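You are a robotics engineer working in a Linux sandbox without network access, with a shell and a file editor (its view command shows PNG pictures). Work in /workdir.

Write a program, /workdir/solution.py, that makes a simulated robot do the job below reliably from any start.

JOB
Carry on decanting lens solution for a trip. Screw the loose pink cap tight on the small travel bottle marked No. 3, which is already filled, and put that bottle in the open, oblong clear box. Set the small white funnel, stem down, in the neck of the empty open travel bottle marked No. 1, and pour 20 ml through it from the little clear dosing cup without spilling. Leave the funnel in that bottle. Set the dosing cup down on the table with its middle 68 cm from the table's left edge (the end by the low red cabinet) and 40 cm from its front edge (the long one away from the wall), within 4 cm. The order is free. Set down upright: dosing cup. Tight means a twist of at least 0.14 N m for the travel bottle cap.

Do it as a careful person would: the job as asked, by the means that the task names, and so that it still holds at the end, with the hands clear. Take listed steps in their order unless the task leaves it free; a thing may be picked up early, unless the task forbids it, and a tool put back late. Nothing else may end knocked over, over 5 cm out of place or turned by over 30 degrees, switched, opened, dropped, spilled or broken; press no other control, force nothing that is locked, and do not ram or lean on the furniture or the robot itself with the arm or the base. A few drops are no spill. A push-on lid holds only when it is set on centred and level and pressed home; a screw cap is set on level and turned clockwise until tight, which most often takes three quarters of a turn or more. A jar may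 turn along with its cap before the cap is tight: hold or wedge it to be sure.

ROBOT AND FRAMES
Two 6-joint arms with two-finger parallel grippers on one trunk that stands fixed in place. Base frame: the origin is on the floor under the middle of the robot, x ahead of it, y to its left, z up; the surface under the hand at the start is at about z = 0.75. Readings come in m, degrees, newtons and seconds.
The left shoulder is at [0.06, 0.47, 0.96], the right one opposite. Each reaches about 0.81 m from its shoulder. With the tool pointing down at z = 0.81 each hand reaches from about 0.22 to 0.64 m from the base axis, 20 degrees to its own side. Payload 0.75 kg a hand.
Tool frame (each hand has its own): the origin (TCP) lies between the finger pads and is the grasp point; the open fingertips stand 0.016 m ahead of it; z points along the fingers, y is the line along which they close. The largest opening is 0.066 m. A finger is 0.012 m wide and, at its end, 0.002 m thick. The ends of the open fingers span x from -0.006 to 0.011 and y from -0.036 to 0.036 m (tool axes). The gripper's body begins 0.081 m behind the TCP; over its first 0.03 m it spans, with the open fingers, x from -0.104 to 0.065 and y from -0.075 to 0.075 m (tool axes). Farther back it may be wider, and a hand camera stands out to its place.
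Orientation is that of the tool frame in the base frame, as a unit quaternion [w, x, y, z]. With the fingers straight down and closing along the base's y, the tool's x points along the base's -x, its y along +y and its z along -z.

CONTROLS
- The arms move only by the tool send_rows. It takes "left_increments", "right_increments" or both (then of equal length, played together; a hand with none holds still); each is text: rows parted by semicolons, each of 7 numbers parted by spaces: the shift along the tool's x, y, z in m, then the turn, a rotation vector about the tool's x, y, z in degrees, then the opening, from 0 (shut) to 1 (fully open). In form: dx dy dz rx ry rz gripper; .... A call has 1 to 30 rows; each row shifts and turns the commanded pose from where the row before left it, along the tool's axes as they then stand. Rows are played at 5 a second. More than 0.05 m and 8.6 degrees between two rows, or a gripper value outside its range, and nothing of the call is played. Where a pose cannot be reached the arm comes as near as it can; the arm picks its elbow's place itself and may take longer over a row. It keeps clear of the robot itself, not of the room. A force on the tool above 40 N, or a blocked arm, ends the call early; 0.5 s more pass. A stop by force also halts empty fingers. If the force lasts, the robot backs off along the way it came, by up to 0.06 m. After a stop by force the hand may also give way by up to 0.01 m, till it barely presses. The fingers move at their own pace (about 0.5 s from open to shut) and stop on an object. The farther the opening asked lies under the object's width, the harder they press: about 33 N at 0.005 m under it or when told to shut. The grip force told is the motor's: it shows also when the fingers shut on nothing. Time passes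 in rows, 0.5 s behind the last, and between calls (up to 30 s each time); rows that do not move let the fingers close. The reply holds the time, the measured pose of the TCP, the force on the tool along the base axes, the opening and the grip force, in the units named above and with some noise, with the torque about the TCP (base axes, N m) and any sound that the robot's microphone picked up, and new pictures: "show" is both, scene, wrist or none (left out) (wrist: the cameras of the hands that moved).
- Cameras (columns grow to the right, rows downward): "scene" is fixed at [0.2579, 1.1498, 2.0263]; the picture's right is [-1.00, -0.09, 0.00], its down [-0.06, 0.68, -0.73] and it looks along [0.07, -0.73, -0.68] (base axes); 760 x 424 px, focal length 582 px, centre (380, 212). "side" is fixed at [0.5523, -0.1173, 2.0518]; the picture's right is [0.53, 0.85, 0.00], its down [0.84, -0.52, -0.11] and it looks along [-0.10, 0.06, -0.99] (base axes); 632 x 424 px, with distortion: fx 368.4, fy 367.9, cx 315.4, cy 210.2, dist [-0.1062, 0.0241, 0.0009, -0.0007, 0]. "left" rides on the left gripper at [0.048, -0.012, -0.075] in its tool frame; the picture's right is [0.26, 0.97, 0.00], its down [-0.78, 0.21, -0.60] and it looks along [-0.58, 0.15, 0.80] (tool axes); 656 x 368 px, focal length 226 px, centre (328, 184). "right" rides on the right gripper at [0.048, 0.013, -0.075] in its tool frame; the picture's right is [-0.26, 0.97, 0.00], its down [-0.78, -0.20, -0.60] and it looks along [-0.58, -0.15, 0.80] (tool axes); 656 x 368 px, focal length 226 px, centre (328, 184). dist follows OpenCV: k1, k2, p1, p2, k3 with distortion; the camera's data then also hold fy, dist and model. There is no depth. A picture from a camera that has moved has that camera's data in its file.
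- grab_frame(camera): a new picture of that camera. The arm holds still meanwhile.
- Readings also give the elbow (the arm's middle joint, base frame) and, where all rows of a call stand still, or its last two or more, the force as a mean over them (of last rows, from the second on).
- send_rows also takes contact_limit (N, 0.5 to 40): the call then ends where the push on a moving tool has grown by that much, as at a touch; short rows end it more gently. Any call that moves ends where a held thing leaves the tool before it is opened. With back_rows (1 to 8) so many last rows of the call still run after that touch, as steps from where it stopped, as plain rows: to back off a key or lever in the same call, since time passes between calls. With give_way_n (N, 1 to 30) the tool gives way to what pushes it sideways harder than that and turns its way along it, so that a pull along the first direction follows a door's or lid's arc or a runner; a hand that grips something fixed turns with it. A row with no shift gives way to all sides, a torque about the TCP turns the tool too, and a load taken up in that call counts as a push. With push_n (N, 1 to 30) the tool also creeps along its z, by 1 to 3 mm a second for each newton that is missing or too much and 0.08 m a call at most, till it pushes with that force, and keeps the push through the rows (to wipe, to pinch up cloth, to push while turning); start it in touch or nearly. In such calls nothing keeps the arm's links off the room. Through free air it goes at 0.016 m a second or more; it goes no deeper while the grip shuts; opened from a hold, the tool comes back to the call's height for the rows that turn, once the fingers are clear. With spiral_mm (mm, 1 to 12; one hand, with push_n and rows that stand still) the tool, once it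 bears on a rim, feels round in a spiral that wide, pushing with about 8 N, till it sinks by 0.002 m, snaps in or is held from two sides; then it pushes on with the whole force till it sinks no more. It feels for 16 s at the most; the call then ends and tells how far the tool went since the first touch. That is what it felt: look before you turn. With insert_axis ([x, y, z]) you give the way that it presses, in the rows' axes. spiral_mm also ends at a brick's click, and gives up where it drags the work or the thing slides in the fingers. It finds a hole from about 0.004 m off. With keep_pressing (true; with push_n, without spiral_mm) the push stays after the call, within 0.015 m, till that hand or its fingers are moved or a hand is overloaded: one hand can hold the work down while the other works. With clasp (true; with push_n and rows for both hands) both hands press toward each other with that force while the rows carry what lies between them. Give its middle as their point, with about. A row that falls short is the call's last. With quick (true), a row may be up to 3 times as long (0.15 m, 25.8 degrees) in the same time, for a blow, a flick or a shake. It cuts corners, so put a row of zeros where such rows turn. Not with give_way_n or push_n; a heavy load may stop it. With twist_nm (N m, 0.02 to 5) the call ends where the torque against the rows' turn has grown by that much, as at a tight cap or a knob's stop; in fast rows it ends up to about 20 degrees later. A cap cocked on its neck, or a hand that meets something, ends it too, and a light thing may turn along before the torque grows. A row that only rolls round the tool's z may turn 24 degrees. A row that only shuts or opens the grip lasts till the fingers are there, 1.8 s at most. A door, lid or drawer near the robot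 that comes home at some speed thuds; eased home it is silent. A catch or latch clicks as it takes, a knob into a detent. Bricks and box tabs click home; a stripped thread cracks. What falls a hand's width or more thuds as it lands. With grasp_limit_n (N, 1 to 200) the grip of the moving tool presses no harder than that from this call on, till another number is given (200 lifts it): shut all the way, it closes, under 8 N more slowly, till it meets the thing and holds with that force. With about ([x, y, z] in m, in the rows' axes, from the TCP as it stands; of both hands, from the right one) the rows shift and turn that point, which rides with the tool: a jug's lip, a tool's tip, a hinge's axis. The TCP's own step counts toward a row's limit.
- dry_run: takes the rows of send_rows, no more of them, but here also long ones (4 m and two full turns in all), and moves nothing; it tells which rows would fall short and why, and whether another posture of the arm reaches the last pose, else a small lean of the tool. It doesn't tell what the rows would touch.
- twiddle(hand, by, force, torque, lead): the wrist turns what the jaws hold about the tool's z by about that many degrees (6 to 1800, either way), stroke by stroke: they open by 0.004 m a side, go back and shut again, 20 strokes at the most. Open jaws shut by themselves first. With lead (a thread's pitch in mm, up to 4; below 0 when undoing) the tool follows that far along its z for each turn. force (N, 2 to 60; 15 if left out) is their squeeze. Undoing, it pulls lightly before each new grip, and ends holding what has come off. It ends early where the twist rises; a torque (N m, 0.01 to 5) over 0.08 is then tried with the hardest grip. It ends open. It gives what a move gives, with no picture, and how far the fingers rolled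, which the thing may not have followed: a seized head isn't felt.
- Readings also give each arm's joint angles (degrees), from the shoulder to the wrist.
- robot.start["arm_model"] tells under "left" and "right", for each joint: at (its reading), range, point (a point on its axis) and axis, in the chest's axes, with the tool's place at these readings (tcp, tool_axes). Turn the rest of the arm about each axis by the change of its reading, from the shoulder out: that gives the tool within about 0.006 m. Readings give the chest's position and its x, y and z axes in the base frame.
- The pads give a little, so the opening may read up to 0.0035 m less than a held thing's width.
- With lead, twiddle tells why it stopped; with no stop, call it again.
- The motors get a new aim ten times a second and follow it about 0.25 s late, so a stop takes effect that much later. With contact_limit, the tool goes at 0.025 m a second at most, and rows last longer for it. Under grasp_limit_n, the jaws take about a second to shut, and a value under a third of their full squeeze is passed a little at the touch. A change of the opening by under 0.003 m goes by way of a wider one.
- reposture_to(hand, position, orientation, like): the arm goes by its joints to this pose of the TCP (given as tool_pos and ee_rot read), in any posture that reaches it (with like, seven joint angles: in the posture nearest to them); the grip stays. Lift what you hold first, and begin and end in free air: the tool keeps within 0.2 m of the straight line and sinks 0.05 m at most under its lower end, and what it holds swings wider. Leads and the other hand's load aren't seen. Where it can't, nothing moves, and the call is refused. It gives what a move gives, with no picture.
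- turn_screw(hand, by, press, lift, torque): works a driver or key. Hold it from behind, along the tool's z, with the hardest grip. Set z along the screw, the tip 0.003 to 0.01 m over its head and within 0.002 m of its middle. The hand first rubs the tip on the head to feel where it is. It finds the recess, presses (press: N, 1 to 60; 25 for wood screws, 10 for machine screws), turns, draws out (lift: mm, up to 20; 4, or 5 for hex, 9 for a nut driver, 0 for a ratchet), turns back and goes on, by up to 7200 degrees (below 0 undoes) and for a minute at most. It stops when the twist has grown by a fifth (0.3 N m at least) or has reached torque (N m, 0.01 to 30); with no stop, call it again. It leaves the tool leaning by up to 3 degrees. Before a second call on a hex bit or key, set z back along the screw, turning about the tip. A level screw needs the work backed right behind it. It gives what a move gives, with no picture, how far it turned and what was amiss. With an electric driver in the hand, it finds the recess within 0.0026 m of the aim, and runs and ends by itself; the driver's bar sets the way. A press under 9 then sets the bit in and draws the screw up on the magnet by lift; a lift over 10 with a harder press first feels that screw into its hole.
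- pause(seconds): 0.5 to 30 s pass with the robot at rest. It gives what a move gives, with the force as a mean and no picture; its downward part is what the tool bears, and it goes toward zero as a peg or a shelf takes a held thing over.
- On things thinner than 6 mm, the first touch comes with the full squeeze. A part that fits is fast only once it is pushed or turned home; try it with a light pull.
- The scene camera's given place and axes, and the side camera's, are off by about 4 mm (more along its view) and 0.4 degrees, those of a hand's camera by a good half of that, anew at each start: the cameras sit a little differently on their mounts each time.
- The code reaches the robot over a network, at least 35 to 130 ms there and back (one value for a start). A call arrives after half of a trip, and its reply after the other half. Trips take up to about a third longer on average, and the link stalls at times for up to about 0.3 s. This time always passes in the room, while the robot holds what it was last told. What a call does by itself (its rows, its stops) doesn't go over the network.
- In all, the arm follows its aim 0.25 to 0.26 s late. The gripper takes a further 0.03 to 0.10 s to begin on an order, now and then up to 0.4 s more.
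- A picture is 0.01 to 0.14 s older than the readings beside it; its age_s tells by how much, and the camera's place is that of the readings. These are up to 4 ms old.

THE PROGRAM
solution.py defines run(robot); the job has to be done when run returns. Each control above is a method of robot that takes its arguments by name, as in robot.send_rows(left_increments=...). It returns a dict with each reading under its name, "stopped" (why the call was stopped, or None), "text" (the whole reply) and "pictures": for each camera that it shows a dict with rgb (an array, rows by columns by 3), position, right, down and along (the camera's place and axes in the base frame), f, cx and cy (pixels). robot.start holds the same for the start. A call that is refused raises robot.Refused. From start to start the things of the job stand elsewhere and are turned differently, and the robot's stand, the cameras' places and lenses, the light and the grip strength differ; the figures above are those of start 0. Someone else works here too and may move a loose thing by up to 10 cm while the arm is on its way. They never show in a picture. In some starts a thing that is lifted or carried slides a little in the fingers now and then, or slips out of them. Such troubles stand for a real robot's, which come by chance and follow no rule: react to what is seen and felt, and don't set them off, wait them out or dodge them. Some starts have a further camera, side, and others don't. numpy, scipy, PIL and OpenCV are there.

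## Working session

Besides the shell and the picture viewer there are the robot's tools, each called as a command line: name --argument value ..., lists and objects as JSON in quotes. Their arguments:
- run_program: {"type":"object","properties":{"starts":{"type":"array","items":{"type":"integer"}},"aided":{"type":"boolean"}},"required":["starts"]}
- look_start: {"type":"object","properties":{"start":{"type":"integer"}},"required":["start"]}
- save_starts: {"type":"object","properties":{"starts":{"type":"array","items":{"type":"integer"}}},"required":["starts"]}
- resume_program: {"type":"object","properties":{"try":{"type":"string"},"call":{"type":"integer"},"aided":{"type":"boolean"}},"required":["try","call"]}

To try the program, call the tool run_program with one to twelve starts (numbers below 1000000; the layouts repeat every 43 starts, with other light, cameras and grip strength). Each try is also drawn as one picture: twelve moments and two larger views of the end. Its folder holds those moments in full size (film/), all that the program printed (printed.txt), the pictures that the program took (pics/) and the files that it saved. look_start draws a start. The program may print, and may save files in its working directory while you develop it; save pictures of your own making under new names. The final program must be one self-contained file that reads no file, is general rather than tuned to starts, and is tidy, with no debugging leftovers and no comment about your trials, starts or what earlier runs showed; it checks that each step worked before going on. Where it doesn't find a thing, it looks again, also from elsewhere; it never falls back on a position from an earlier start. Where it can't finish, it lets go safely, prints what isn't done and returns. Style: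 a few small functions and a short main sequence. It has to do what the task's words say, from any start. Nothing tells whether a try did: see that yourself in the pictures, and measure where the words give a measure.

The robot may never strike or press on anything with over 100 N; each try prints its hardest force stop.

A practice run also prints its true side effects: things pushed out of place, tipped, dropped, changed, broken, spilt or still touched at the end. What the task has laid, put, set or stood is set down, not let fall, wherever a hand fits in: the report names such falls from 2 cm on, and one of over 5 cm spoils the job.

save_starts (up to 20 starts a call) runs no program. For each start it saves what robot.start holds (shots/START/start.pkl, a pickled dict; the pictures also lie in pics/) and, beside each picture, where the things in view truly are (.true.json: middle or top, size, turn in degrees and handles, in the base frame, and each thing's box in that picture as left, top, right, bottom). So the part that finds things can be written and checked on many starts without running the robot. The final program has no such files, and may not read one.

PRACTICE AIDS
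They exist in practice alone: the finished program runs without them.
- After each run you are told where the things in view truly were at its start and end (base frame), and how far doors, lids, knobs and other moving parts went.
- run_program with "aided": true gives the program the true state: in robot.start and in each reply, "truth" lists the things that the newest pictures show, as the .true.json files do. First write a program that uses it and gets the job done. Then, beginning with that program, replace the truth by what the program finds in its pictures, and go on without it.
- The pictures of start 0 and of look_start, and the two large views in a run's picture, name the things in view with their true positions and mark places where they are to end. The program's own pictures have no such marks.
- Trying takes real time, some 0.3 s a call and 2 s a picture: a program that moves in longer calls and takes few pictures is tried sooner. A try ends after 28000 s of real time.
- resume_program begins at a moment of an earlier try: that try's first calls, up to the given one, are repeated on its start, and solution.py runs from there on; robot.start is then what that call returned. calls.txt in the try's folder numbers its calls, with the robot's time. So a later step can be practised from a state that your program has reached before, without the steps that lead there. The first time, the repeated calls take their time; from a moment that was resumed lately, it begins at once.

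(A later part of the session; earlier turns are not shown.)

```bash
cd /workdir && cat src/c_vision.py
```

```text
# ---------------------------------------------------------------- pictures

EDGE_BLOOM = 0.4  # pixels by which blur widens a bright thing
FINGERTIPS = np.array([[0.0083, -0.0335, 0.016], [0.0080, 0.0335, 0.016]])  # their inner corners

Fit = namedtuple("Fit", "foot axis score")


class View:
    """A picture with its camera and the maps that outlines are fitted to."""

    def __init__(self, picture, camera=None):
        self.picture, self.camera = picture, camera or given_camera(picture)
        self.focal = np.array([picture["f"], picture.get("fy", picture["f"])])
        self.centre = np.array([picture["cx"], picture["cy"]]) - 0.5
        self.dist = picture.get("dist", (0, 0))
        rgb = picture["rgb"].astype(np.float32)
        red, green, blue = cv2.split(cv2.GaussianBlur(rgb, (0, 0), 1.2))
        self.wood = (blue < 0.45 * red) & (green < 0.75 * red) & (green > 0.4 * red) & (red > 35)
        level = np.percentile(red[self.wood], 70) if self.wood.sum() > 500 else 150
        self.rgb = rgb * np.float32(150 / level)
        pink = (blue > 0.95 * green) & (green < 0.8 * red) & (blue > 0.5 * red) & (red - green > 0.05 * level)
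        self.pink = pink.astype(np.float32)
        dark = ((red - blue < 0.12 * level) & (red < 0.42 * level) & ~pink).astype(np.uint8)
        dark = cv2.dilate(cv2.morphologyEx(dark, cv2.MORPH_OPEN, np.ones((7, 7))), np.ones((7, 7)))
        self.free = np.pad(1 - dark[2:-2, 2:-2], 2).astype(np.float32)  # not hidden by the robot
        self.grey = np.clip((np.minimum(blue, green - 0.2 * red) / (red + 1) - 0.36) / 0.12, -1, 1) * self.free
        self.shade_with(self.rgb[..., 2])

    def shade_with(self, shade):
        """Choose the map in which things are brighter than the wood."""
        self.shade = cv2.GaussianBlur(shade, (0, 0), 0.6)
        slope = np.dstack(np.gradient(np.log(cv2.GaussianBlur(self.shade, (0, 0), 0.7) + 15))[::-1])
        self.slope = slope * (self.free / np.sqrt((slope ** 2).sum(2) + 0.05 ** 2))[..., None]
        return self

    def pinkness(self):
        """This view for the pink cap, which has little blue in it when the hand shades it."""
        return copy(self).shade_with(np.maximum(2 * (self.rgb[..., 2] - self.rgb[..., 1]) + 150, 0))

    def stretch(self, x):
        r2 = (x * x).sum(-1, keepdims=True)
        return 1 + self.dist[0] * r2 + self.dist[1] * r2 * r2

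    def project(self, places):
        x = self.camera.local(places)
        x = x[..., :2] / np.maximum(x[..., 2:], 1e-3)
        return x * self.stretch(x) * self.focal + self.centre

    def ray(self, pixels):
        seen = x = (np.asarray(pixels) - self.centre) / self.focal
        for _ in range(5):
            x = seen / self.stretch(x)
        return unit(np.concatenate([x, np.ones_like(x[..., :1])], -1) @ self.camera.axes.T)

    def at_height(self, pixels, z):
        rays = self.ray(pixels)
        return self.camera.origin + rays * (z - self.camera.origin[2]) / rays[..., 2:]

    def hide(self, shape, foot, axis):
        """Leave out what lies behind a round thing."""
        turns = np.linspace(0, 2 * np.pi, 24)
        rings = [standing(foot, axis).place(np.c_[np.cos(turns), np.sin(turns), np.ones(24)] * [r + 0.001, r + 0.001, z])
                 for r, z in shape]
        for pair in zip(rings, rings[1:]):
            cv2.fillConvexPoly(self.free, cv2.convexHull(self.project(np.vstack(pair)).astype(np.int32)), 0)
        self.slope, self.grey = self.slope * self.free[..., None], self.grey * self.free


def sample(image, pixels):
    return map_coordinates(image, np.moveaxis(pixels, -1, 0)[::-1], order=1, mode="nearest")


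def silhouette(shape, eye):
    """Points and outward normals of a round shape's outline as seen from an eye, in its own axes."""
    sides = np.diff(shape, axis=0)
    slants = np.r_[-np.pi / 2, np.arctan2(-sides[:, 0], sides[:, 1]), np.pi / 2]
    parts, around = [], np.linspace(0, 2 * np.pi, 72, endpoint=False)
    for (r, z), low, high in zip(shape, slants, slants[1:]):
        slant = np.arctan((r - eye[0] * np.cos(around) - eye[1] * np.sin(around)) / (eye[2] - z + 1e-9))
        parts.append(np.stack(np.broadcast_arrays(r, z, around, slant), 1)[(low <= slant) & (slant <= high)])
    for corner, side, slant in zip(shape, sides, slants[1:]):
        count = 1 + int(np.linalg.norm(side) / 0.0015)
        r, z = (corner + side * (np.arange(count)[:, None] + 0.5) / count).T
        cosine = (r + np.tan(slant) * (z - eye[2])) / (np.hypot(*eye[:2]) + 1e-9)
        for sign in (1, -1):
            turn = np.arctan2(eye[1], eye[0]) + sign * np.arccos(np.clip(cosine, -1, 1))
            parts.append(np.stack(np.broadcast_arrays(r, z, turn, slant), 1)[np.abs(cosine) < 1])
    r, z, turn, slant = np.vstack(parts).T
    points = np.c_[r * np.cos(turn), r * np.sin(turn), z]
    normals = np.c_[np.cos(slant) * np.cos(turn), np.cos(slant) * np.sin(turn), np.sin(slant)]
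    levels = np.r_[shape[:, 1], np.linspace(0, shape[-1, 1], 30)]
    along = (levels - eye[2]) / (points[:, 2:] - eye[2] + 1e-9)
    passing = np.hypot(*(eye[i] + along * (points[:, i:i + 1] - eye[i]) for i in (0, 1)))
    outer = (passing - np.interp(levels, shape[:, 1], shape[:, 0])).min(1) > -2e-4
    return points[outer], normals[outer]


def outline(view, shape, foot, axis):
    """The outline of a thing in a view: places, pixels and the pixels' outward normals."""
    body = standing(foot, axis)
    points, normals = silhouette(shape, body.local(view.camera.origin))
    places = body.place(points)
    pixels = view.project(places)
    keep = np.unique(np.round(pixels / 1.5), axis=0, return_index=True)[1]
    return places[keep], pixels[keep], unit((normals @ body.axes.T @ view.camera.axes)[keep, :2])


def slide(view, shape, foot, axis, span):
    """Shift an outline across the view, at three distances, to where the edges suit it best."""
    fits = []
    sight = foot + axis * shape[:, 1].mean() - view.camera.origin
    for scale in (0.94, 1.0, 1.06):
        tried = foot + sight * (scale - 1)
        _, pixels, normals = outline(view, shape, tried, axis)
        pixel_size = scale * max(sight @ view.camera.axes[:, 2], 0.03) / view.focal[0]
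        reach = 1 + int(span / pixel_size)
        inside = np.all((pixels > -reach) & (pixels < np.add(view.shade.shape[::-1], reach - 1)), axis=1)
        slope = np.pad(view.slope, ((2 * reach,) * 2, (2 * reach,) * 2, (0, 0)))
        votes = np.zeros((2 * reach + 1,) * 2)
        for (u, v), normal in zip(np.round(pixels[inside]).astype(int) + reach, normals[inside]):
            votes -= slope[v:v + 2 * reach + 1, u:u + 2 * reach + 1] @ normal
        shift = np.array(np.unravel_index(votes.argmax(), votes.shape)[::-1]) - reach
        fits.append(Fit(tried + view.camera.axes[:, :2] @ shift * pixel_size, axis, votes.max() / len(pixels)))
    return max(fits, key=lambda fit: fit.score)


def nearest_edges(view, pixels, normals, reach):
    """How far outward of each outline pixel the edge lies, and how clear it is (0 to 1)."""
    steps = np.arange(-reach - 2, reach + 2.01, 0.25)
    shade = sample(view.shade, pixels[:, None] + steps[:, None] * normals[:, None])
    fall, steps = shade[:, :-6] - shade[:, 6:], steps[3:-3]
    clear = np.tanh(fall / (shade[:, 6:] + 15) / 0.6) * np.exp(-0.5 * (steps / reach) ** 2)
    clear *= (fall >= np.roll(fall, 1, 1)) & (fall >= np.roll(fall, -1, 1))
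    return steps[clear.argmax(1)] - EDGE_BLOOM, np.clip(clear.max(1), 0, 1) * sample(view.free, pixels)


def snap(view, shape, foot, axis, lean):
    """Draw an outline onto the nearest edges; its axis may change by about `lean` degrees."""
    turned = np.zeros(3)
    stiffness = 2 / np.r_[[0.02] * 3, [np.radians(lean)] * 3]
    for reach in (4, 3, 2, 2, 1.5, 1.5):
        places, pixels, normals = outline(view, shape, foot, axis)
        gaps, clear = nearest_edges(view, pixels, normals, reach)
        middle = foot + axis * shape[:, 1].mean()
        nudges = [*np.eye(3), *(np.cross(e, places - middle) for e in np.eye(3))]
        slopes = np.array([((view.project(places + 1e-5 * n) - pixels) * normals).sum(1) for n in nudges]).T / 1e-5
        change = np.zeros(6)
        for _ in range(5):
            weights = np.sqrt(clear / (1 + ((gaps - slopes @ change) / (0.3 * reach)) ** 2))
            change = np.linalg.lstsq(np.vstack([slopes * weights[:, None], np.diag(stiffness)]),
                                     np.r_[gaps * weights, stiffness * np.r_[ORIGIN, -turned]], rcond=None)[0]
        turned += change[3:]
        axis = Rotation.from_rotvec(change[3:]).apply(axis)
        foot = middle + change[:3] - axis * shape[:, 1].mean()
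    seen = max(sample(view.free, pixels).sum(), 0.5 * len(pixels))
    return Fit(foot, axis, (clear * np.exp(-0.5 * (gaps - slopes @ change) ** 2)).sum() / seen)


def locate(view, shape, foot, axis=UP, span=0.02, lean=2.0):
    """Fit a thing that is within about `span` of where it is expected."""
    for width in (span, 0.004):
        foot = slide(view, shape, foot, axis, width).foot
    return snap(view, shape, foot, axis, lean)


def score_spots(view, shape, spots):
    """How well a standing shape suits the edges at each of many spots, and how much of it is in view."""
    scores, seen = np.zeros((2, len(spots)))
    toward = (view.camera.origin - spots) @ [1, 1j, 0]
    rings = np.round(np.abs(toward) / 0.05)
    maps = np.dstack([view.slope, view.free])
    for ring in np.unique(rings):
        these = rings == ring
        points, normals = silhouette(shape, np.array([0.05 * ring, 0, view.camera.origin[2] - TABLE]))
        keep = np.unique(np.round(points / 0.004), axis=0, return_index=True)[1]
        turn = np.exp(1j * np.angle(toward[these]))[:, None]
        points, normals = (np.stack(np.broadcast_arrays((turn * (v @ [1, 1j, 0])).real, (turn * (v @ [1, 1j, 0])).imag,
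                                                        v[:, 2]), -1) for v in (points[keep], normals[keep]))
        pixels = view.project(spots[these, None] + points).astype(np.float32)
        found = cv2.remap(maps, pixels, None, cv2.INTER_LINEAR)
        scores[these] = -(found[..., :2] * unit(normals @ view.camera.axes[:, :2])).sum(2).mean(1)
        seen[these] = found[..., 2].mean(1)
    return scores, seen


def wall(view, fit, heights, radius):
    """Places on the side of a fitted thing that faces the camera, a row for each height."""
    across, turns = unit(np.cross(fit.axis, view.camera.origin - fit.foot)), np.linspace(-0.8, 0.8, 21)[:, None]
    around = np.cos(turns) * np.cross(across, fit.axis) + np.sin(turns) * across
    return fit.foot + np.multiply.outer(heights, fit.axis)[:, None] + radius * around


def foot_colour(view, colour, shape, fit):
    """The median of a colour map over the lowest part of a fitted thing."""
    return np.median(sample(colour, view.project(wall(view, fit, np.linspace(0.004, 0.012, 5), 0.9 * shape[0, 0]))))


def top_colour(view, colour, shape, fit):
    return sample(colour, view.project([fit.foot + shape[-1, 1] * fit.axis]))[0]


def is_filled(view, fit):
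    """The wood shows through an empty bottle's foot, but not through a filled one's."""
    return foot_colour(view, view.grey, BOTTLE, fit) > -0.4


def liquid_level(view, fit):
    """How high a fitted bottle is filled: the surface is greyer than the wood beyond its far edge."""
    if foot_colour(view, view.grey, BOTTLE, fit) < 0.4:
        return 0.0
    heights = np.arange(0.008, 0.034, 0.0002)
    grey = sample(view.rgb[..., 2] / (view.rgb[..., 0] + 1), view.project(wall(view, fit, heights, -0.0155)))
    return heights[5 + np.tanh((grey[:-10] - grey[10:]) / 0.25).mean(1).argmax()]


def box_score(view, box):
    """How grey it is within the outline of the box (x, y, yaw), and how little so around it."""
    ring = np.c_[np.cos(np.arange(40) * np.pi / 20), np.sin(np.arange(40) * np.pi / 20), np.ones(40)]
    ring = np.sign(ring) * np.abs(ring) ** 0.35
    corners = Pose(on_table(box), about_z(box[2])).place(np.vstack([ring * BOX_RIM, ring * BOX_FLOOR]))
    hull = cv2.convexHull(view.project(corners).astype(np.float32))[:, 0]
    hull = np.vstack([hull, hull[0]])
    way = np.r_[0, np.cumsum(np.linalg.norm(np.diff(hull, axis=0), axis=1))]
    edge = np.transpose([np.interp(np.linspace(0, way[-1], 80), way, column) for column in hull.T])
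    inner, outer = (sample(view.grey, edge.mean(0) + np.multiply.outer(sizes, edge - edge.mean(0))).mean()
                    for sizes in ([0.6, 0.8, 0.9, 0.96], [1.04, 1.1, 1.2]))
    return (inner - outer) / 2


def fit_box(view, xy):
    """The x, y and yaw of the box near a place, and the score of that fit."""
    shifts = np.mgrid[-0.04:0.04:5j, -0.04:0.04:5j, 0:160:9j].reshape(3, -1).T
    guess = max(shifts + [*xy[:2], 0], key=lambda box: box_score(view, box))
    best = minimize(lambda box: -box_score(view, box), guess, method="Nelder-Mead",
                    options=dict(initial_simplex=guess + np.vstack([ORIGIN, np.diag([0.01, 0.01, 10])]), maxfev=120))
    return best.x, -best.fun


def wood_end(view, lines):
    """The place where the wood ends on lines that lead off the table side by side, or None."""
    pixels = view.project(lines)
    seen = sample(view.free, pixels)
    wood = (2 * sample(view.wood.astype(np.float32), pixels) - 1) * seen
    end = np.cumsum(wood.sum(0)).argmax()
    before, after = wood[:, max(end - 8, 0):end + 1].mean(1), wood[:, end:end + 9].mean(1)
    return lines[0, end] if 8 <= end < lines.shape[1] - 8 and np.mean(before - after > 1.2) > 0.3 else None


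def fingertip_pixels(pictures, side):
    """The inner corners of the open fingertips: they stay dark while the background changes."""
    red = np.max([picture["rgb"][..., 0] for picture in pictures], axis=0).astype(np.float32)
    red = red if side == "left" else red[:, ::-1]
    corners = []
    for corner, outward in (((234, 96), (1, -1)), ((382, 134), (-0.3, -1))):
        patch = cv2.resize(red[corner[1]:corner[1] + 40, corner[0]:corner[0] + 40], None, fx=4, fy=4)
        dark = np.argwhere(patch < np.percentile(patch, [4, 60]).mean())[:, ::-1] / 4 - 0.375 + corner
        corners.append(dark[np.argmax(dark @ outward)])
    return np.array(corners) if side == "left" else np.array(corners)[::-1] * [-1, 1] + [red.shape[1] - 1, 0]


def seat_camera(arm, pictures):
    """Shift a hand's camera to where it sees the open fingertips in their true place."""
    rays = View(pictures[0], arm.camera).ray(fingertip_pixels(pictures, arm.side))
    tips = FINGERTIPS if arm.side == "left" else FINGERTIPS[::-1] * [1, -1, 1]
    across = np.eye(3) - rays[:, :, None] * rays[:, None]
    shift = np.linalg.solve(across.sum(0) + 0.03 * np.eye(3), np.einsum("nij,nj->i", across, tips - arm.camera.origin))
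    if np.linalg.norm(shift) < 0.006:
        arm.camera = Pose(arm.camera.origin + shift, arm.camera.axes)
```

```bash
cd /workdir && cat src/d_world.py src/e_search.py
```

```text
# ---------------------------------------------------------------- what is where

SURE_FIT, FAIR_FIT = 0.5, 0.33  # scores that tell a thing from others, and that tell it is still there
FAINT_FIT = 0.24  # the same for a bottle that is seen from right above, past a load
GRID = np.stack(np.meshgrid(np.arange(0.19, 0.78, 0.003), np.arange(-0.56, 0.45, 0.003), TABLE, indexing="ij"), -1)[:, :, 0]

Sighting = namedtuple("Sighting", "arm joints mark seen")


class Mark:
    """A spot on the table where a thing has stood still."""

    def __init__(self, xy):
        self.guess = self.xy = np.array(xy[:2])


class Thing:
    """A round thing, gripped at the height `waist` with a force. Its foot is None unless it is known to rest there."""

    def __init__(self, name, shape, waist, force, fallen=0):
        self.name, self.shape, self.waist, self.force = name, shape, waist, force
        self.height, self.width = shape[-1, 1], 2 * shape[:, 0].max()
        self.opening = min(self.width + 0.024, 0.066)
        self.fallen, self.tilt, self.axis = fallen, 0, UP  # its tilt when it has toppled, and at present
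        self.foot = self.mark = None

    def rest(self, xy, axis=UP):
        """Where its foot is when it rests on the table with some axis."""
        return on_table(xy, max(self.shape @ [apart(axis, ORIGIN), -axis[2]]))

    def stand(self, xy, tilt=0, toward=UP):
        self.tilt, self.axis = tilt, tilted(tilt, toward)
        self.foot = self.rest(xy, self.axis)
        self.mark = Mark(self.at(self.height / 2))

    def at(self, height):
        return self.foot + height * self.axis

    def posts(self):
        """The room that it takes, as upright cylinders: x, y, radius and height."""
        heights = np.linspace(0, self.height, 3 if self.tilt else 1)
        return [(*self.at(height)[:2], self.width / 2, self.width if self.tilt else self.height) for height in heights]


class World:
    """The arms, the things, and all sightings, from which the errors of the joint readings are reckoned."""

    def __init__(self, robot):
        self.robot = robot
        readings = dict(robot.start)
        self.left, self.right = self.arms = [Arm(robot, side, readings) for side in ("left", "right")]
        self.cap, self.full, self.empty, self.funnel, self.cup = self.things = [
            Thing("the pink cap", CAP, 0.021, 200), Thing("bottle No. 3", BOTTLE, 0.046, 15),
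            Thing("bottle No. 1", BOTTLE, 0.046, 15, fallen=90), Thing("the funnel", FUNNEL, 0.053, 37, fallen=69),
            Thing("the dosing cup", CUP, 0.025, 11)]
        self.capped = Thing("the capped bottle", CAPPED, 0.078, 200, fallen=90)
        self.funnelled = Thing("the bottle with the funnel", FUNNELLED, 0.046, 15)
        self.box = self.bare = self.corner = None
        self.sightings, self.least_bend = [], ELBOW_BENT

    def join(self, part, bottle, whole):
        """From now on, a bottle and the part on it are one thing."""
        self.things = [whole] + [thing for thing in self.things if thing not in (part, bottle)]
        whole.foot, whole.mark = bottle.foot, bottle.mark

    def missing(self):
        held = [arm.load.thing for arm in self.arms if arm.load]
        return [thing for thing in self.things if thing.foot is None and thing not in held]

    def need(self, *things):
        names = [thing.name for thing in self.missing() if thing in things]
        if names:
            raise Trouble(f"cannot find {' and '.join(names)}")

    def use(self, arm):
        """Give an arm the room over the table."""
        (self.right if arm is self.left else self.left).park()
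        return arm

    def nearest_arms(self, place):
        return sorted(self.arms, key=lambda arm: apart(arm.shoulder, place))

    def posts(self, *but):
        """The room that is taken by all but some things."""
        posts = [post for thing in self.things if thing.foot is not None and thing not in but for post in thing.posts()]
        if self.box is not None and "box" not in but:
            posts += [(*self.box[:2] + t * about_z(self.box[2])[:2, 0], 0.052, BOX_RIM[2]) for t in (-0.04, 0, 0.04)]
        return np.reshape(posts, (-1, 4))

    def gap(self, places, *but):
        """The level distance from places to whatever stands nearest."""
        posts = self.posts(*but)
        return (np.linalg.norm(places[..., None, :2] - posts[:, :2], axis=-1) - posts[:, 2]).min(-1, initial=1)

    def room(self, arm, posture, opening, *but):
        """How far the hand keeps from the things and the robot's stand in a posture."""
        if posture is None or posture[2] < self.least_bend:
            return -1
        balls, posts = arm.balls(opening), self.posts(*but)
        true, read = (arm.chain(q).place(balls[:, :3]) - TABLE * UP for q in (posture + arm.offsets, posture))
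        read -= 0.01  # the robot keeps this much farther from its stand, going by its readings
        beside = np.c_[np.linalg.norm(true[:, None, :2] - posts[:, :2], axis=2) - posts[:, 2],
                       np.minimum(true, read)[:, 0] - STAND[0]]
        above = np.c_[true[:, 2:] - posts[:, 3], np.minimum(true, read)[:, 2] - STAND[1]]
        return (np.hypot(beside.clip(0), above.clip(0)) - balls[:, 3:]).min()

    def calibrate(self):
        marks = list({sighting.mark: None for sighting in self.sightings})

        def errors(x):
            offsets, spots = dict(zip(self.arms, x[:12].reshape(2, 6))), dict(zip(marks, x[12:].reshape(-1, 2)))
            found = [x[:12] / np.tile(JOINT_DOUBT, 2), *((spots[mark] - mark.guess) / 0.03 for mark in marks)]
            for arm, joints, mark, (middle, height) in self.sightings:
                camera = arm.chain(joints + offsets[arm]).then(arm.camera)
                miss, far = camera.local(on_table(spots[mark], height)) - middle, np.linalg.norm(middle)
                deep = unit(middle) * (miss @ unit(middle))
                miss = (miss - deep) / (0.0007 + 0.003 * far) + deep / (0.001 + 0.05 * far ** 2)
                found.append(miss / (1 + miss @ miss / 9) ** 0.35)
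            return np.concatenate(found)

        x = np.concatenate([self.left.offsets, self.right.offsets, *(mark.xy for mark in marks)])
        x = least_squares(errors, x, x_scale="jac", max_nfev=8).x
        self.left.offsets, self.right.offsets = x[:12].reshape(2, 6)
        for mark, xy in zip(marks, x[12:].reshape(-1, 2)):
            mark.xy = xy

    def sight(self, arm, view, thing, fit):
        """Take in a fit of a resting thing; its top in this latest sighting says where it is."""
        thing.axis = tilted(thing.tilt, fit.axis)
        along = np.array([thing.shape[:, 1].mean(), thing.height])
        middle, top = view.camera.local(fit.foot + np.outer(along, fit.axis))
        middle_z, top_z = thing.rest(fit.foot, thing.axis)[2] + along * thing.axis[2]
        self.sightings.append(Sighting(arm, arm.joints(), thing.mark, (middle, middle_z - TABLE)))
        self.calibrate()
        camera = arm.pose().then(arm.camera)
        ray = camera.axes @ top
        by_size, by_height = (0.0007 + 0.035 * ray @ ray) / fit.score, 0.0015 / unit(ray)[2]  # doubts about its distance
        ray *= 1 + ((top_z - camera.origin[2]) / ray[2] - 1) / (1 + (by_height / by_size) ** 2)
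        thing.foot = camera.origin + ray - thing.height * thing.axis

    def suits(self, view, thing, fit):
        """Whether a fit stands on a free part of the table and has the thing's colour."""
        foot = view.at_height(view.project(fit.foot), TABLE)
        pink = (top_colour if thing is self.cap else foot_colour)(view, view.pink, thing.shape, fit) > 0.5
        return abs(fit.foot[2] - TABLE) < 0.035 and pink == (thing is self.cap) and self.gap(foot, thing, "box") > 0.005

    def sees(self, arm, thing, view, span=0.006, least=FAIR_FIT):
        """Whether a hand's view has a thing about where it was. If so, its place is renewed."""
        fits = (locate(view, thing.shape, thing.foot, thing.axis, width, 2 + thing.tilt / 10) for width in {0.006, span} if view)
        fit = max((fit for fit in fits if fit.score > least and self.suits(view, thing, fit)),
                  key=lambda fit: fit.score, default=None)
        if fit:
            self.sight(arm, view, thing, fit)
        return bool(fit)

    def confirm(self, arm, thing, view, least=FAIR_FIT):
        if not self.sees(arm, thing, view, least=least):
            raise Trouble(f"{thing.name} is not where it should be")
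# ---------------------------------------------------------------- searching

def seen_load(view, tool, load):
    """The load as the hand's camera sees it: it may have slid, or swung about the finger pads."""
    thing, foot, up = load
    view = view.pinkness() if thing.shape is CAP else view
    fit = snap(view, thing.shape, tool.place(foot), tool.axes @ up, 4)
    slipped = max((locate(view, thing.shape, tool.place(about_y(swing) @ foot), tool.axes @ about_y(swing) @ up, 0.008, 6)
                   for swing in (0, -12, 12, -24, 24)), key=lambda fit: fit.score)
    trust = np.clip((fit.score - FAIR_FIT) / 0.3, 0, 1)
    if slipped.score > max(fit.score + 0.15, FAIR_FIT):
        fit, trust = slipped, 1
    return Load(thing, foot + trust * (tool.local(fit.foot) - foot), unit(up + trust * (fit.axis @ tool.axes - up)))


def feel_load(arm):
    """Make sure that the hand still has its load. The fingers' gap also tells how far the tapered cup has slid."""
    thing, foot, up = arm.load
    gap, before = arm.read("finger_gap"), arm.gap
    if gap < 0.5 * thing.width - 0.004:
        arm.load = None
        raise Trouble(f"{thing.name} is not in the hand")
    if thing.shape is CUP:
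        arm.load, arm.gap = Load(thing, foot + up * (before - gap) / CUP_TAPER, up), gap


def check_load(arm):
    """See how the load sits in the hand. Returns the view past it."""
    view, tool = arm.view(), arm.pose()
    feel_load(arm)
    if angle(arm.up, -UP) < 48:  # a flatter hand has no wood behind its load
        arm.load = seen_load(view, tool, arm.load)
    view.hide(arm.load.thing.shape, tool.place(arm.load.foot), tool.axes @ arm.load.up)
    return view


def look_at(world, arm, place, tilt=35, roll=0, far=0.0):
    """A hand's view of a place, past its upright load if it has one. None if the arm cannot get there."""
    bearings = [(leaning(lean, roll), None if lean else roll) for lean in range(tilt, 56 if tilt else 1, 10)]
    for up, roll in [(arm.load.up, arm.roll)] if arm.load else bearings:
        distance = max(far, (TABLE + SAFE + arm.hang(up) - place[2]) / -up[2])
        point = np.array([0, 0.35 * distance + 0.025 if arm.load else 0, distance])
        if world.room(arm, arm.posture(place, up, point, roll), 0.066) > 0:
            world.use(arm).travel(place, up, point, roll)
            return check_load(arm) if arm.load else arm.view()
    return None


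def fixed_views(world):
    for arm in world.arms:
        arm.park()
    return [View(world.robot.grab_frame(camera=camera)["pictures"][camera])
            for camera in ("scene", "side") if camera in world.robot.start["pictures"]]


def survey(world, turn):
    """Views of the whole work place from the fixed cameras and, in each turn differently, from the hands."""
    views = fixed_views(world)
    for arm, side in zip(world.arms, (1, -1)):
        own = [look_at(world, arm, on_table((x - 0.03 * turn, side * (y - 0.05 * turn))), 25 - 5 * turn, far=0.3)
               for x, y in ((0.45, 0.3), (0.33, 0.1), (0.55, 0.07))]
        if all(own) and not world.sightings:
            seat_camera(arm, [view.picture for view in own])
        views += filter(None, own)
    return views


def likeness(views, shape):
    """A map of how well a standing shape suits all views, each of which may be off by a little."""
    votes, weights = np.zeros((2, *GRID.shape[:2]))
    for view in views:
        inside = sample(view.free, view.project(GRID + shape[:, 1].mean() * UP)) > 0.5
        scores, seen = np.zeros((2, *inside.shape))
        scores[inside], seen[inside] = score_spots(view, shape, GRID[inside])
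        votes += cv2.dilate(scores, cv2.getStructuringElement(cv2.MORPH_ELLIPSE, (13, 13))) * seen ** 2
        weights += seen ** 3
    return cv2.GaussianBlur(votes / (weights + 0.7), (0, 0), 2)


def greyness(views, height):
    """A map of how grey the table looks at a height: -1 for bare wood."""
    pixels = [view.project(GRID + height * UP) for view in views]
    return (sum(sample(view.grey, p) for view, p in zip(views, pixels))
            / (sum(sample(view.free, p) for view, p in zip(views, pixels)) + 0.3))


def peak(scores, radius):
    """The best place on a map, which is then struck off it."""
    place = GRID.reshape(-1, 3)[scores.argmax()]
    scores[np.linalg.norm(GRID - place, axis=2) < radius] = -np.inf
    return place


def sees_box(world, arm, place):
    """Whether a free hand finds the box near a place. If so, its place is renewed."""
    view = None if arm.load else look_at(world, arm, on_table(place), 25, far=0.3)
    box, score = fit_box(view, place) if view else (None, 0)
    if score > 0.55:
        world.box = box
    return score > 0.55


def check_box(world):
    """Look at the box anew. It counts as lost only if both hands were free to look."""
    if world.box is not None and not any(sees_box(world, arm, world.box) for arm in world.nearest_arms(world.box)):
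        world.box = world.box if world.left.load or world.right.load else None
    if world.box is None:
        raise Trouble("cannot find the box")


def grey_patches(views, height, size):
    """A map of how much greyer it is within a patch than around it."""
    grey = greyness(views, height)
    return cv2.GaussianBlur(grey, (0, 0), size / 0.012) - 0.5 * cv2.GaussianBlur(grey, (0, 0), size / 0.0048)


def find_box(world, views):
    scores = grey_patches(views, 0.03, 0.144)
    for _ in range(4):
        place = peak(scores, 0.1)
        if any(sees_box(world, arm, place) for arm in world.nearest_arms(place)):
            return


def recognise(world, arm, place, wanted, tilt=0):
    """Look at a place from close by, and take note if one of the wanted things rests there with some tilt."""
    view = look_at(world, arm, place + 0.025 * UP)
    twins = {world.full, world.empty} if {world.full, world.empty} <= set(wanted) else ()
    axes = [about_z(heading) @ about_y(tilt) @ UP for heading in range(0, 360 if tilt else 1, 20)]
    for span in (0.015, 0.035) if view else ():
        fits = [(locate(view, thing.shape, thing.rest(place - 0.6 * thing.height * axis, axis), axis, span, 3 + tilt / 6), thing)
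                for thing in wanted for axis in axes]
        for fit, thing in sorted(fits, key=lambda pair: -pair[0].score):
            mistaken = (thing in twins and is_filled(view, fit) != (thing is world.full)
                        or thing is world.cup and top_colour(view, view.shade, CUP, fit) > 125  # a jar with a white lid
                        or tilt and abs(angle(fit.axis, UP) - tilt) > 8)
            if fit.score > SURE_FIT and world.suits(view, thing, fit) and not mistaken:
                thing.stand(fit.foot, tilt, fit.axis)
                world.sight(arm, view, thing, fit)
                return True
    return False


def find_standing(world, views):
    maps = {thing: likeness(views, thing.shape) for thing in world.missing()}
    for _ in range(len(maps) + 3):
        wanted = world.missing()
        if wanted:
            scores = np.where(world.gap(GRID) > 0.015, np.max([maps[thing] for thing in wanted], axis=0), -1)
            place = peak(scores, 0.025)
            for scores_of_one in maps.values():
                scores_of_one[np.isinf(scores)] = -1
            any(recognise(world, arm, place, wanted) for arm in world.nearest_arms(place))


def find_fallen(world, views, thing):
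    scores = np.where(world.gap(GRID) > 0.01, grey_patches(views, 0.02, 0.05), -9)
    if thing.mark:
        scores -= np.linalg.norm(GRID[..., :2] - thing.mark.xy, axis=2)
    for _ in range(3):
        place = peak(scores, 0.04)
        if any(recognise(world, arm, place, [thing], thing.fallen) for arm in world.nearest_arms(place)):
            return


def find_missing(world):
    """Search, with other views in each turn, till the box and all things are recognised."""
    for turn in range(3):
        if not world.missing() and world.box is not None:
            return
        views = survey(world, turn)
        world.bare = greyness(views, 0) < -0.3
        if world.box is None:
            find_box(world, views)
        find_standing(world, views)
        for thing in world.missing():
            if thing.fallen:
                find_fallen(world, views, thing)


def regroup(world):
    """After a mishap: get the hands clear, see what is still in its place and search for the rest."""
    for arm in world.arms:
        arm.rise()
        if arm.load:
            with suppress(Trouble):
                feel_load(arm)
        if not arm.load:
            arm.grip(0.066)
    for thing in world.things:
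        if thing.foot is not None and not any(world.sees(arm, thing, look_at(world, arm, thing.at(0.025)))
                                              for arm in world.nearest_arms(thing.foot)):
            thing.foot = None
    with suppress(Trouble):
        check_box(world)
    find_missing(world)


def measure_edge(world, arm, middle, outward):
    """Where the table ends in a direction, seen by a hand or else by a fixed camera."""
    lines = (on_table(middle) + np.multiply.outer(np.arange(-0.12, 0.12, 0.01), np.cross(outward, UP))[:, None]
             + np.multiply.outer(np.arange(-0.2, 0.2, 0.004), outward))
    for tilt, far in ((15, 0.3), (25, 0.38), (None, None)):
        for view in filter(None, [look_at(world, arm, on_table(middle), tilt, far=far)] if tilt else fixed_views(world)):
            end = wood_end(view, lines)
            if end is not None:
                return end
    raise Trouble("cannot find the table's edges")


def take_stock(world):
    """Find everything, show each arm the things from several sides, and measure the table."""
    find_missing(world)
    world.need(*world.things)
    for arm in world.arms:
        near = sorted(world.things, key=lambda thing: apart(thing.foot, arm.shoulder))
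        for middle, tilt, roll in [(near[0], 0, -90), (near[0], 0, 90), *((thing, 25, 0) for thing in near[1:4])]:
            view = look_at(world, arm, middle.at(0.025), tilt, roll)
            for thing in world.things:
                if view and apart(thing.foot, middle.foot) < 0.22 and sample(view.free, view.project([thing.foot]))[0]:
                    world.sees(arm, thing, view, span=0.025)
    for thing in world.things:
        thing.foot = thing.rest(thing.mark.xy - thing.shape[:, 1].mean() * thing.axis[:2], thing.axis)
    check_box(world)
    front = measure_edge(world, world.right, (0.18, -0.8), np.array([-1, 0, 0]))
    left = measure_edge(world, world.left, (0.5, 0.45), np.array([0, 1, 0]))
    world.corner = np.array([front[0], left[1]])
```

```bash
cd /workdir && cat src/f_handling.py
```

```text
# ---------------------------------------------------------------- handling

APPROACH = 0.07  # the last stretch to a thing, along the fingers
STILL = np.zeros(6)

Grip = namedtuple("Grip", "arm up roll")


def grips(arms, tilts):
    """Ways to hold a thing: leaning outward by one of some tilts, or straight down at any roll."""
    return [Grip(arm, leaning(tilt), roll) for tilt in tilts for arm in arms
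            for roll in ((None,) if tilt else (0, -40, 40, -80, 80, -120, 120))]


def sideways_grips(arms, tilts):
    """Ways to hold a thing with the hand leaning to the left or the right."""
    return [Grip(arm, leaning(tilt), roll) for roll in (-45, 45, -80, 80, -115, 115) for tilt in tilts for arm in arms]


def aligned_grips(arms, thing, height, turns):
    """Ways to take a fallen thing across its axis, with the camera's side toward its foot unless the hand is rolled.

    Each turn is a lean toward its top, a lean to its side and a roll.
    """
    heading = about_z(np.degrees(np.arctan2(thing.axis[1], thing.axis[0])))
    for (lean, side, roll), arm in product(turns, arms):
        axes = heading @ Rotation.from_euler("XYZ", [side, 180 + lean, roll], degrees=True).as_matrix()
        posture = arm.posture(thing.at(height) - HAND * axes[:, 2], -UP, -HAND * UP, 0)
        if posture is not None:
            forearm = arm.chain((posture + arm.offsets) * [1, 1, 1, 0, 0, 0]).axes
            twist, _, spin = Rotation.from_matrix(forearm.T @ axes).as_euler("ZYZ", degrees=True)
            if abs(twist) < 75:
                yield Grip(arm, axes[2], np.clip(spin - arm.offsets[5], -170, 170))


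def held(arm):
    return Grip(arm, arm.load.up, arm.roll)


def reachable(world, grip, place, opening, *but, short=0.0):
    """Whether a hand has the reach and the room to come to a place, from above and along its fingers."""
    arm, up, roll = grip
    above = on_table(place, SAFE + 0.025 + min(place[2] - TABLE, 0.06))
    stations = [(above, 0)] + [(place, back) for back in np.linspace(short, APPROACH, 3)]
    return all(world.room(arm, arm.posture(place, up, back * UP, roll), opening, *but) > 0.005 for place, back in stations)


def workable(world, grip, thing, foot, *but):
    """Whether a hand can take a standing thing from a place or put it there."""
    return reachable(world, grip, foot + thing.waist * UP, thing.opening, thing, *but)


def first_workable(world, choice, thing, foot, *but):
    return next((grip for grip in choice if workable(world, grip, thing, foot, *but)), None)


def free_spot(world, thing, near, usable):
    """The nearest bare spot of the table that is usable, even if it is missed by a little."""
    bare = cv2.erode(world.bare.astype(np.uint8), np.ones((19, 19)), borderValue=0) > 0
    spots = GRID[::5, ::5][(bare & (world.gap(GRID, thing) > thing.width / 2 + 0.03))[::5, ::5]]
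    for spot in sorted(spots, key=lambda spot: apart(spot, near)):
        if all(usable(spot + about_z(turn) @ [0.01, 0, 0]) for turn in (0, 90, 180, 270)):
            return spot
    raise NoRoom(f"there is no room for {thing.name}")


def close_in(world, grip, thing, height, opening, short=0.002):
    """Bring the open fingers round a thing at some height of it, with the TCP a little short of its axis."""
    arm, up, roll = grip
    world.confirm(arm, thing, look_at(world, arm, thing.at(thing.height / 2), 25))
    arm.travel(thing.at(height), up, APPROACH * UP, roll)
    world.confirm(arm, thing, arm.view())
    arm.grip(opening)
    arm.move(thing.at(height), 0.03 * UP, speed=0.06)
    arm.move(thing.at(height), short * UP, speed=0.04, within=0.0015)


def pick(world, grip, thing):
    arm = grip.arm
    close_in(world, grip, thing, thing.waist, thing.opening)
    tool, level = arm.pose(), np.array([1, 0, 1])  # the closing fingers centre the thing
    arm.load, thing.foot = Load(thing, tool.local(thing.foot) * level, unit(thing.axis @ tool.axes * level)), None
    for force in (7, thing.force):
        arm.grip(0, force)
    arm.rise()
    check_load(arm)


def release(arm, opening):
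    """Open the fingers and draw them back the way they came."""
    arm.grip(opening)
    arm.load = None
    arm.move(arm.pose().origin, APPROACH * UP, speed=0.06)
    arm.grip(0.066)


def set_down(world, arm, foot):
    world.use(arm).travel(foot + 0.025 * UP, arm.load.up, arm.load.foot, arm.roll)
    check_load(arm)
    for height, speed in ((0.008, 0.05), (-0.002, 0.025)):
        arm.carry(foot + height * UP, speed=speed)
    arm.load.thing.stand(foot)
    release(arm, arm.load.thing.opening)


def put_aside(world, arm, usable=lambda spot: True):
    """Stand the load on the usable spot that is nearest to where it came from."""
    thing = arm.load.thing
    spot = free_spot(world, thing, thing.mark.xy, lambda spot: workable(world, held(arm), thing, spot) and usable(spot))
    set_down(world, arm, spot)
    world.confirm(arm, thing, look_at(world, arm, thing.at(0.025)))


def empty_hands(world, but=None):
    for arm in world.arms:
        if arm.load and arm.load.thing is not but:
            put_aside(world, arm)


def shift(world, thing, usable):
    """Move a thing to the nearest usable spot, unless it stands on one."""
    world.need(thing)
    for arm in world.arms:
        if arm.load and (arm.load.thing is thing or not usable(thing.foot)):
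            put_aside(world, arm, usable if arm.load.thing is thing else lambda spot: True)
    if not usable(thing.foot):
        arms = world.nearest_arms(thing.foot)
        choice = [grip for grip in grips(arms, (25, 15, 35, 0, 45)) + sideways_grips(arms, (25,))
                  if workable(world, grip, thing, thing.foot)]
        spot = free_spot(world, thing, thing.foot, lambda spot: usable(spot) and first_workable(world, choice, thing, spot))
        grip = first_workable(world, choice, thing, spot)
        pick(world, grip, thing)
        set_down(world, grip.arm, spot)
        world.confirm(grip.arm, thing, grip.arm.view())


def fetch_by_stem(world, funnel):
    """Lift the fallen funnel by its stem, and lay it down where a hand has room to right it."""
    height, opening, short = 0.016, 0.024, 0.011  # the fingertips just reach round the stem
    turns = product((0, -15, 12, -28), (0, 15, -15, 25, -25), (0, 180))
    grip = next((grip for grip in aligned_grips(world.nearest_arms(funnel.foot), funnel, height, turns)
                 if reachable(world, grip, funnel.at(height), opening, funnel, short=short)), None)
    if not grip:
        raise NoRoom(f"there is no way to grip {funnel.name}")
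    arm = grip.arm
    spot = free_spot(world, funnel, funnel.foot, lambda spot: (
        spot[0] > STAND[0] + 0.17 and apart(spot, arm.shoulder) < 0.43 and world.gap(spot, funnel) > 0.1
        and reachable(world, grip, spot + 0.02 * UP, opening, funnel)))
    close_in(world, grip, funnel, height, opening, short)
    arm.grip(0, 10)
    funnel.foot = None
    arm.travel(on_table(spot, arm.pose().origin[2] - TABLE), grip.up, roll=grip.roll)
    release(arm, opening)
    recognise(world, arm, spot, [funnel], funnel.fallen)


def righting_grip(world, thing):
    """A grip on a fallen thing with which it stands upright once the hand leans outward."""
    world.need(thing)
    choice = aligned_grips(world.nearest_arms(thing.foot), thing, thing.waist, product((40, 33, 20, 10, 0), [0], [0]))
    return next((grip for grip in choice if reachable(world, grip, thing.at(thing.waist), thing.opening, thing)), None)


def pick_fallen(world, thing):
    if thing is world.funnel and not righting_grip(world, thing):
        fetch_by_stem(world, thing)
    grip = righting_grip(world, thing)
    if not grip:
        raise NoRoom(f"there is no way to right {thing.name}")
    pick(world, grip, thing)
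    grip.arm.go(grip.arm.perch, grip.arm.load.up, -HAND * UP, speed=0.12)


def take(world, thing, choice, serves=lambda grip: True):
    """Get a thing into a hand, with one of a choice of grips that serves for what comes next."""
    for fallen in [other for other in world.things if other.foot is not None and other.tilt]:
        empty_hands(world)
        pick_fallen(world, fallen)
    empty_hands(world, but=thing)
    flattest = max(angle(grip.up, -UP) for grip in choice)
    for arm in world.arms:
        if arm.load and angle(arm.load.up, -UP) < flattest + 6 and serves(held(arm)):
            return arm
    choice = list(filter(serves, choice))
    shift(world, thing, lambda spot: first_workable(world, choice, thing, spot))
    grip = first_workable(world, choice, thing, thing.foot)
    if not grip:
        raise NoRoom(f"there is no way to grip {thing.name}")
    pick(world, grip, thing)
    return grip.arm


def hover(world, arm, target, height):
    """Bring the load over a target, and see just where both are."""
    world.use(arm).carry(target.at(height), speed=0.12, within=0.005)
    world.confirm(arm, target, check_load(arm), FAINT_FIT)
```

```bash
cd /workdir && cat src/g_job.py
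```

```text
# ---------------------------------------------------------------- the job

TIGHT = 0.21  # N m on the wrist's reading, which has the joint's friction in it
CUP_GOAL = np.array([0.40, -0.68])  # from the table's front left corner
POUR_TILTS = (55, 50, 45)
DOSE = 20  # ml, which is less than the cup holds
DOSE_TIP, TIP_PER_ML = 70, 2  # how far the cup is tipped for the dose, and how much farther for each ml more


def screw_cap_on(world):
    arm, bottle = world.left, world.full
    shift(world, bottle, lambda spot: workable(world, Grip(arm, -UP, 0), world.capped, spot, bottle))
    take(world, world.cap, grips([arm], [0]), lambda grip: grip.arm is arm)
    arm.travel(bottle.at(0.15), arm.load.up, arm.load.foot, roll=-160)
    for height in (0.15, 0.115):
        hover(world, arm, bottle, height)
    arm.home_in(bottle.at(bottle.height))
    arm.rows([STILL] * 8, push_n=5)
    if arm.load_foot()[2] < TABLE + 0.074:
        arm.rows([[0, 0, 0, 0, 0, 15]] * 21, push_n=6)
    for lift in (0.02, SAFE - 0.02):
        arm.move(arm.pose().origin + lift * UP, speed=0.05 + lift / 2)
    if locate(arm.view(), BOTTLE, bottle.foot, span=0.006).score > FAINT_FIT:
        raise Trouble("the cap did not take hold of the bottle")
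    bottle.foot, arm.load = None, Load(world.capped, arm.load.foot - 0.063 * arm.load.up, arm.load.up)
    world.join(world.cap, bottle, world.capped)


def twist_home(arm):
    """Turn the hand on till the torque shows that the cap is tight."""
    torque = 0
    for _ in range(3):
        stop = arm.rows([[0, 0, 0, 0, 0, 3.5]] * 28, twist_nm=max(TIGHT - torque, 0.05))["stopped"] or ""
        torque = max(arm.read("moment")[2], 0)
        feel_load(arm)
        if "torque" in stop or torque > TIGHT:
            return
    raise Trouble("the cap did not come tight")


def tighten_cap(world):
    """The right hand holds the bottle in the air while the left one turns the cap."""
    left, right = world.arms
    take(world, world.capped, grips([left], [0]), lambda grip: grip.arm is left)
    world.use(left).travel(np.array([0.33, 0.12, 1.0]), -UP, roll=-140)
    check_load(left)
    body = left.pose().place(left.load.foot + 0.026 * left.load.up)
    right.go(body, leaning(90), 0.12 * UP)
    try:
        for back, speed in ((0.06, 0.1), (-0.002, 0.05)):
            right.move(body, back * UP, speed=speed, within=0.003)
        right.grip(0, 200)
        if abs(right.gap - world.capped.width) > 0.007:
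            raise Trouble("the right hand has no good hold of the bottle")
        twist_home(left)
    finally:
        right.forget_aim()
        right.grip(0.066)
        right.move(right.pose().origin, 0.12 * UP, speed=0.1)
        right.park()


def pack_bottle(world):
    def spot_for(grip):
        spots = (on_table(world.box, 0.002) + along * about_z(world.box[2])[:, 0] for along in (0, -0.03, 0.03))
        return next((spot for spot in spots if workable(world, grip, bottle, spot, "box")), None)

    bottle = world.capped
    world.need(bottle)
    check_box(world)
    arm = take(world, bottle, grips(world.nearest_arms(world.box), (25, 35, 15, 45, 0, 50, 55)),
               lambda grip: spot_for(grip) is not None)
    spot = spot_for(held(arm))
    if spot is None:
        raise NoRoom("the box is out of reach")
    set_down(world, arm, spot)
    view = arm.view()
    pink = sample(view.pink, view.project(bottle.at(0.078) + np.mgrid[-1:1:5j, -1:1:5j, 0:1].T * 0.01)).mean()
    check_box(world)
    if pink < 0.3 or np.any(np.abs((spot - world.box) @ about_z(world.box[2]))[:2] > BOX_FLOOR[:2]):
        raise Trouble("the bottle is not in the box")
    world.things.remove(bottle)


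def lookout(grip, bottle):
    """The place for the cup from which the hand's camera has the whole bottle in view."""
    return bottle.at(SAFE) + 0.005 * (angle(grip.up, -UP) - 25) * unit((grip.arm.shoulder - bottle.foot) * [1, 1, 0])


def pours(world, grip):
    """Whether a grip on the cup serves for pouring, which needs a wrist that is not quite straight."""
    arm, up, roll = grip
    bottle, waist = world.funnelled, world.cup.waist * UP
    return (roll is None and angle(up, -UP) > 40 and workable(world, grip, world.cup, bottle.at(SAFE), bottle)
            and abs(arm.posture(bottle.at(SAFE) + waist, up)[4]) > 4
            and world.room(arm, arm.posture(lookout(grip, bottle) + waist, up, -0.015 * UP), 0.035) > 0)


def free_cup(world):
    """Move the cup if the bottle, with the funnel in it, would keep the pouring hand from it."""
    world.need(world.cup, world.empty)
    later = copy(world)
    later.join(world.funnel, world.empty, world.funnelled)
    choice = [grip for grip in grips(world.nearest_arms(world.cup.foot), POUR_TILTS) if pours(later, grip)]
    shift(world, world.cup, lambda spot: first_workable(later, choice, world.cup, spot))


def find_neck(world, arm, bottle):
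    """Bring the funnel's stem into the neck. It has hardly any play there, so it is set on gently, and anew if need be.

    The camera tells the neck's direction better than its distance, which follows from the height at which the rim is met.
    """
    rim = 0
    for inward, aside in np.array([(8, 0), (10, 0), (10, 0), (15, 0), (5, 0), (10, 6), (10, -6), (20, 0), (0, 0)]) / 1e4:
        hover(world, arm, bottle, 0.1)
        sight = bottle.at(bottle.height) - arm.pose().then(arm.camera).origin
        bottle.foot += sight / sight[2] * (rim - bottle.at(bottle.height)[2]) if rim else 0
        across = unit(arm.pose().axes[:, 0] * [1, 1, 0])
        arm.home_in(bottle.at(0.0785) + inward * across + aside * np.cross(UP, across))
        check_load(arm)
        tip = arm.load_foot()
        if apart(tip, bottle.foot) > 0.007:
            break
        if tip[2] < bottle.at(0.077 if rim else 0.076)[2]:
            return
        rim = max(rim, tip[2])
    raise Trouble("the funnel's stem does not find the neck")


def seat_funnel(world):
    funnel, bottle = world.funnel, world.empty
    world.need(funnel, bottle)
    arms = world.nearest_arms(bottle.foot)
    arm = take(world, funnel, grips(arms, (25, 32, 18)) + sideways_grips(arms, (25,)) + grips(arms, (12.5,)),
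               lambda grip: angle(grip.up, -UP) > 10 and workable(world, grip, funnel, bottle.at(0.052), bottle))
    hover(world, arm, bottle, SAFE)
    find_neck(world, arm, bottle)
    for height in (0.062, 0.053):
        arm.nudge(arm.turns_to(bottle.at(height)))
    world.join(funnel, bottle, world.funnelled)
    release(arm, funnel.opening)
    world.confirm(arm, world.funnelled, arm.view())


def tipped(load, tip):
    """With the cup tipped by rolling the hand: the vertical, and the place for the funnel's mouth, in tool axes.

    That place is a little behind the lip, because a slow stream clings to the cup's wall.
    """
    steep = load.up[2] ** 2
    up = about_z(np.degrees(np.arccos(np.clip((np.cos(np.radians(tip)) - steep) / (1 - steep), -1, 1)))) @ load.up
    downhill, ahead = (v / max(np.linalg.norm(v), 0.3) for v in (load.up * (up @ load.up) - up, load.up - up * (up @ load.up)))
    lip = load.foot + CUP[-1, 1] * load.up + CUP[-1, 0] * downhill
    return up, lip - 0.005 * ahead - np.interp(tip, [0, 20, 35, 55, 80], [0.06, 0.05, 0.035, 0.026, 0.02]) * up


def tip_cup(arm, mouth, most):
    """Tip the cup over the funnel's mouth, let it run out that far, and right it."""
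    for tip in (0, 12, 21, *np.linspace(33, most, 4)):
        feel_load(arm)
        arm.go(mouth, *tipped(arm.load, tip), speed=0.04 if tip else 0.1, within=0.003 if tip < 30 else np.inf)
    arm.rows([STILL] * 15)
    for tip in (55, 28, 0):
        arm.go(mouth + 0.008 * UP, *tipped(arm.load, tip), speed=0.1)


def read_dose(world, arm):
    """Look at the bottle past the cup: where it stands, and how many ml are in it."""
    bottle = world.funnelled
    world.use(arm).travel(lookout(held(arm), bottle), arm.load.up, arm.load.foot)
    view = check_load(arm)
    world.confirm(arm, bottle, view)
    return liquid_level(view, locate(view, bottle.shape, bottle.foot, span=0.006)) * ML_PER_M


def pour(world):
    cup, bottle = world.cup, world.funnelled
    world.need(cup, bottle)
    arm = take(world, cup, grips(world.nearest_arms(cup.foot) if cup.foot is not None else world.arms, POUR_TILTS),
               lambda grip: pours(world, grip))
    tip, dose = DOSE_TIP, read_dose(world, arm)
    while dose < DOSE + 0.4 and tip < 90:
        tip_cup(arm, bottle.at(bottle.height), tip)
        dose = read_dose(world, arm)
        tip += TIP_PER_ML * np.clip(DOSE + 1 - dose, 1, 4)
    if dose < DOSE - 1:
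        raise Trouble(f"only {dose:.0f} ml can be seen in the bottle")


def park_cup(world):
    cup, middle = world.cup, on_table(world.corner + CUP_GOAL)
    goal = max([middle] + [middle + about_z(turn) @ [0.012, 0, 0] for turn in range(0, 360, 45)],
               key=lambda spot: min(world.gap(spot, cup), 0.1))
    if cup.foot is None or apart(cup.foot, goal) > 0.012:
        arm = take(world, cup, grips(world.nearest_arms(goal), (35, 25, 45, 15, 0, 50, 55)),
                   lambda grip: workable(world, grip, cup, goal))
        set_down(world, arm, goal)
        world.confirm(arm, cup, arm.view())


def clear_hands(world):
    empty_hands(world)
    for arm in world.arms:
        arm.park()


def attempt(world, step):
    """Whether a step worked within a few tries, with a fresh look at everything before each new one."""
    world.least_bend = ELBOW_BENT
    for again in range(4):
        try:
            if again:
                regroup(world)
            step(world)
            return True
        except (Trouble, world.robot.Refused) as trouble:
            print(f"{step.__name__}: {trouble}")
            world.least_bend -= 7 if isinstance(trouble, NoRoom) else 3
    return False


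def run(robot):
    world = World(robot)
    ready = attempt(world, take_stock)
    for part, steps in (("capping and packing bottle No. 3", (screw_cap_on, tighten_cap, pack_bottle)),
                        ("pouring into bottle No. 1", (free_cup, seat_funnel, pour)),
                        ("setting the dosing cup in its place", (park_cup,))):
        if not (ready and all(attempt(world, step) for step in steps)):
            print(f"Not done: {part}")
    if not attempt(world, clear_hands):
        print("Not done: clearing the hands")
```

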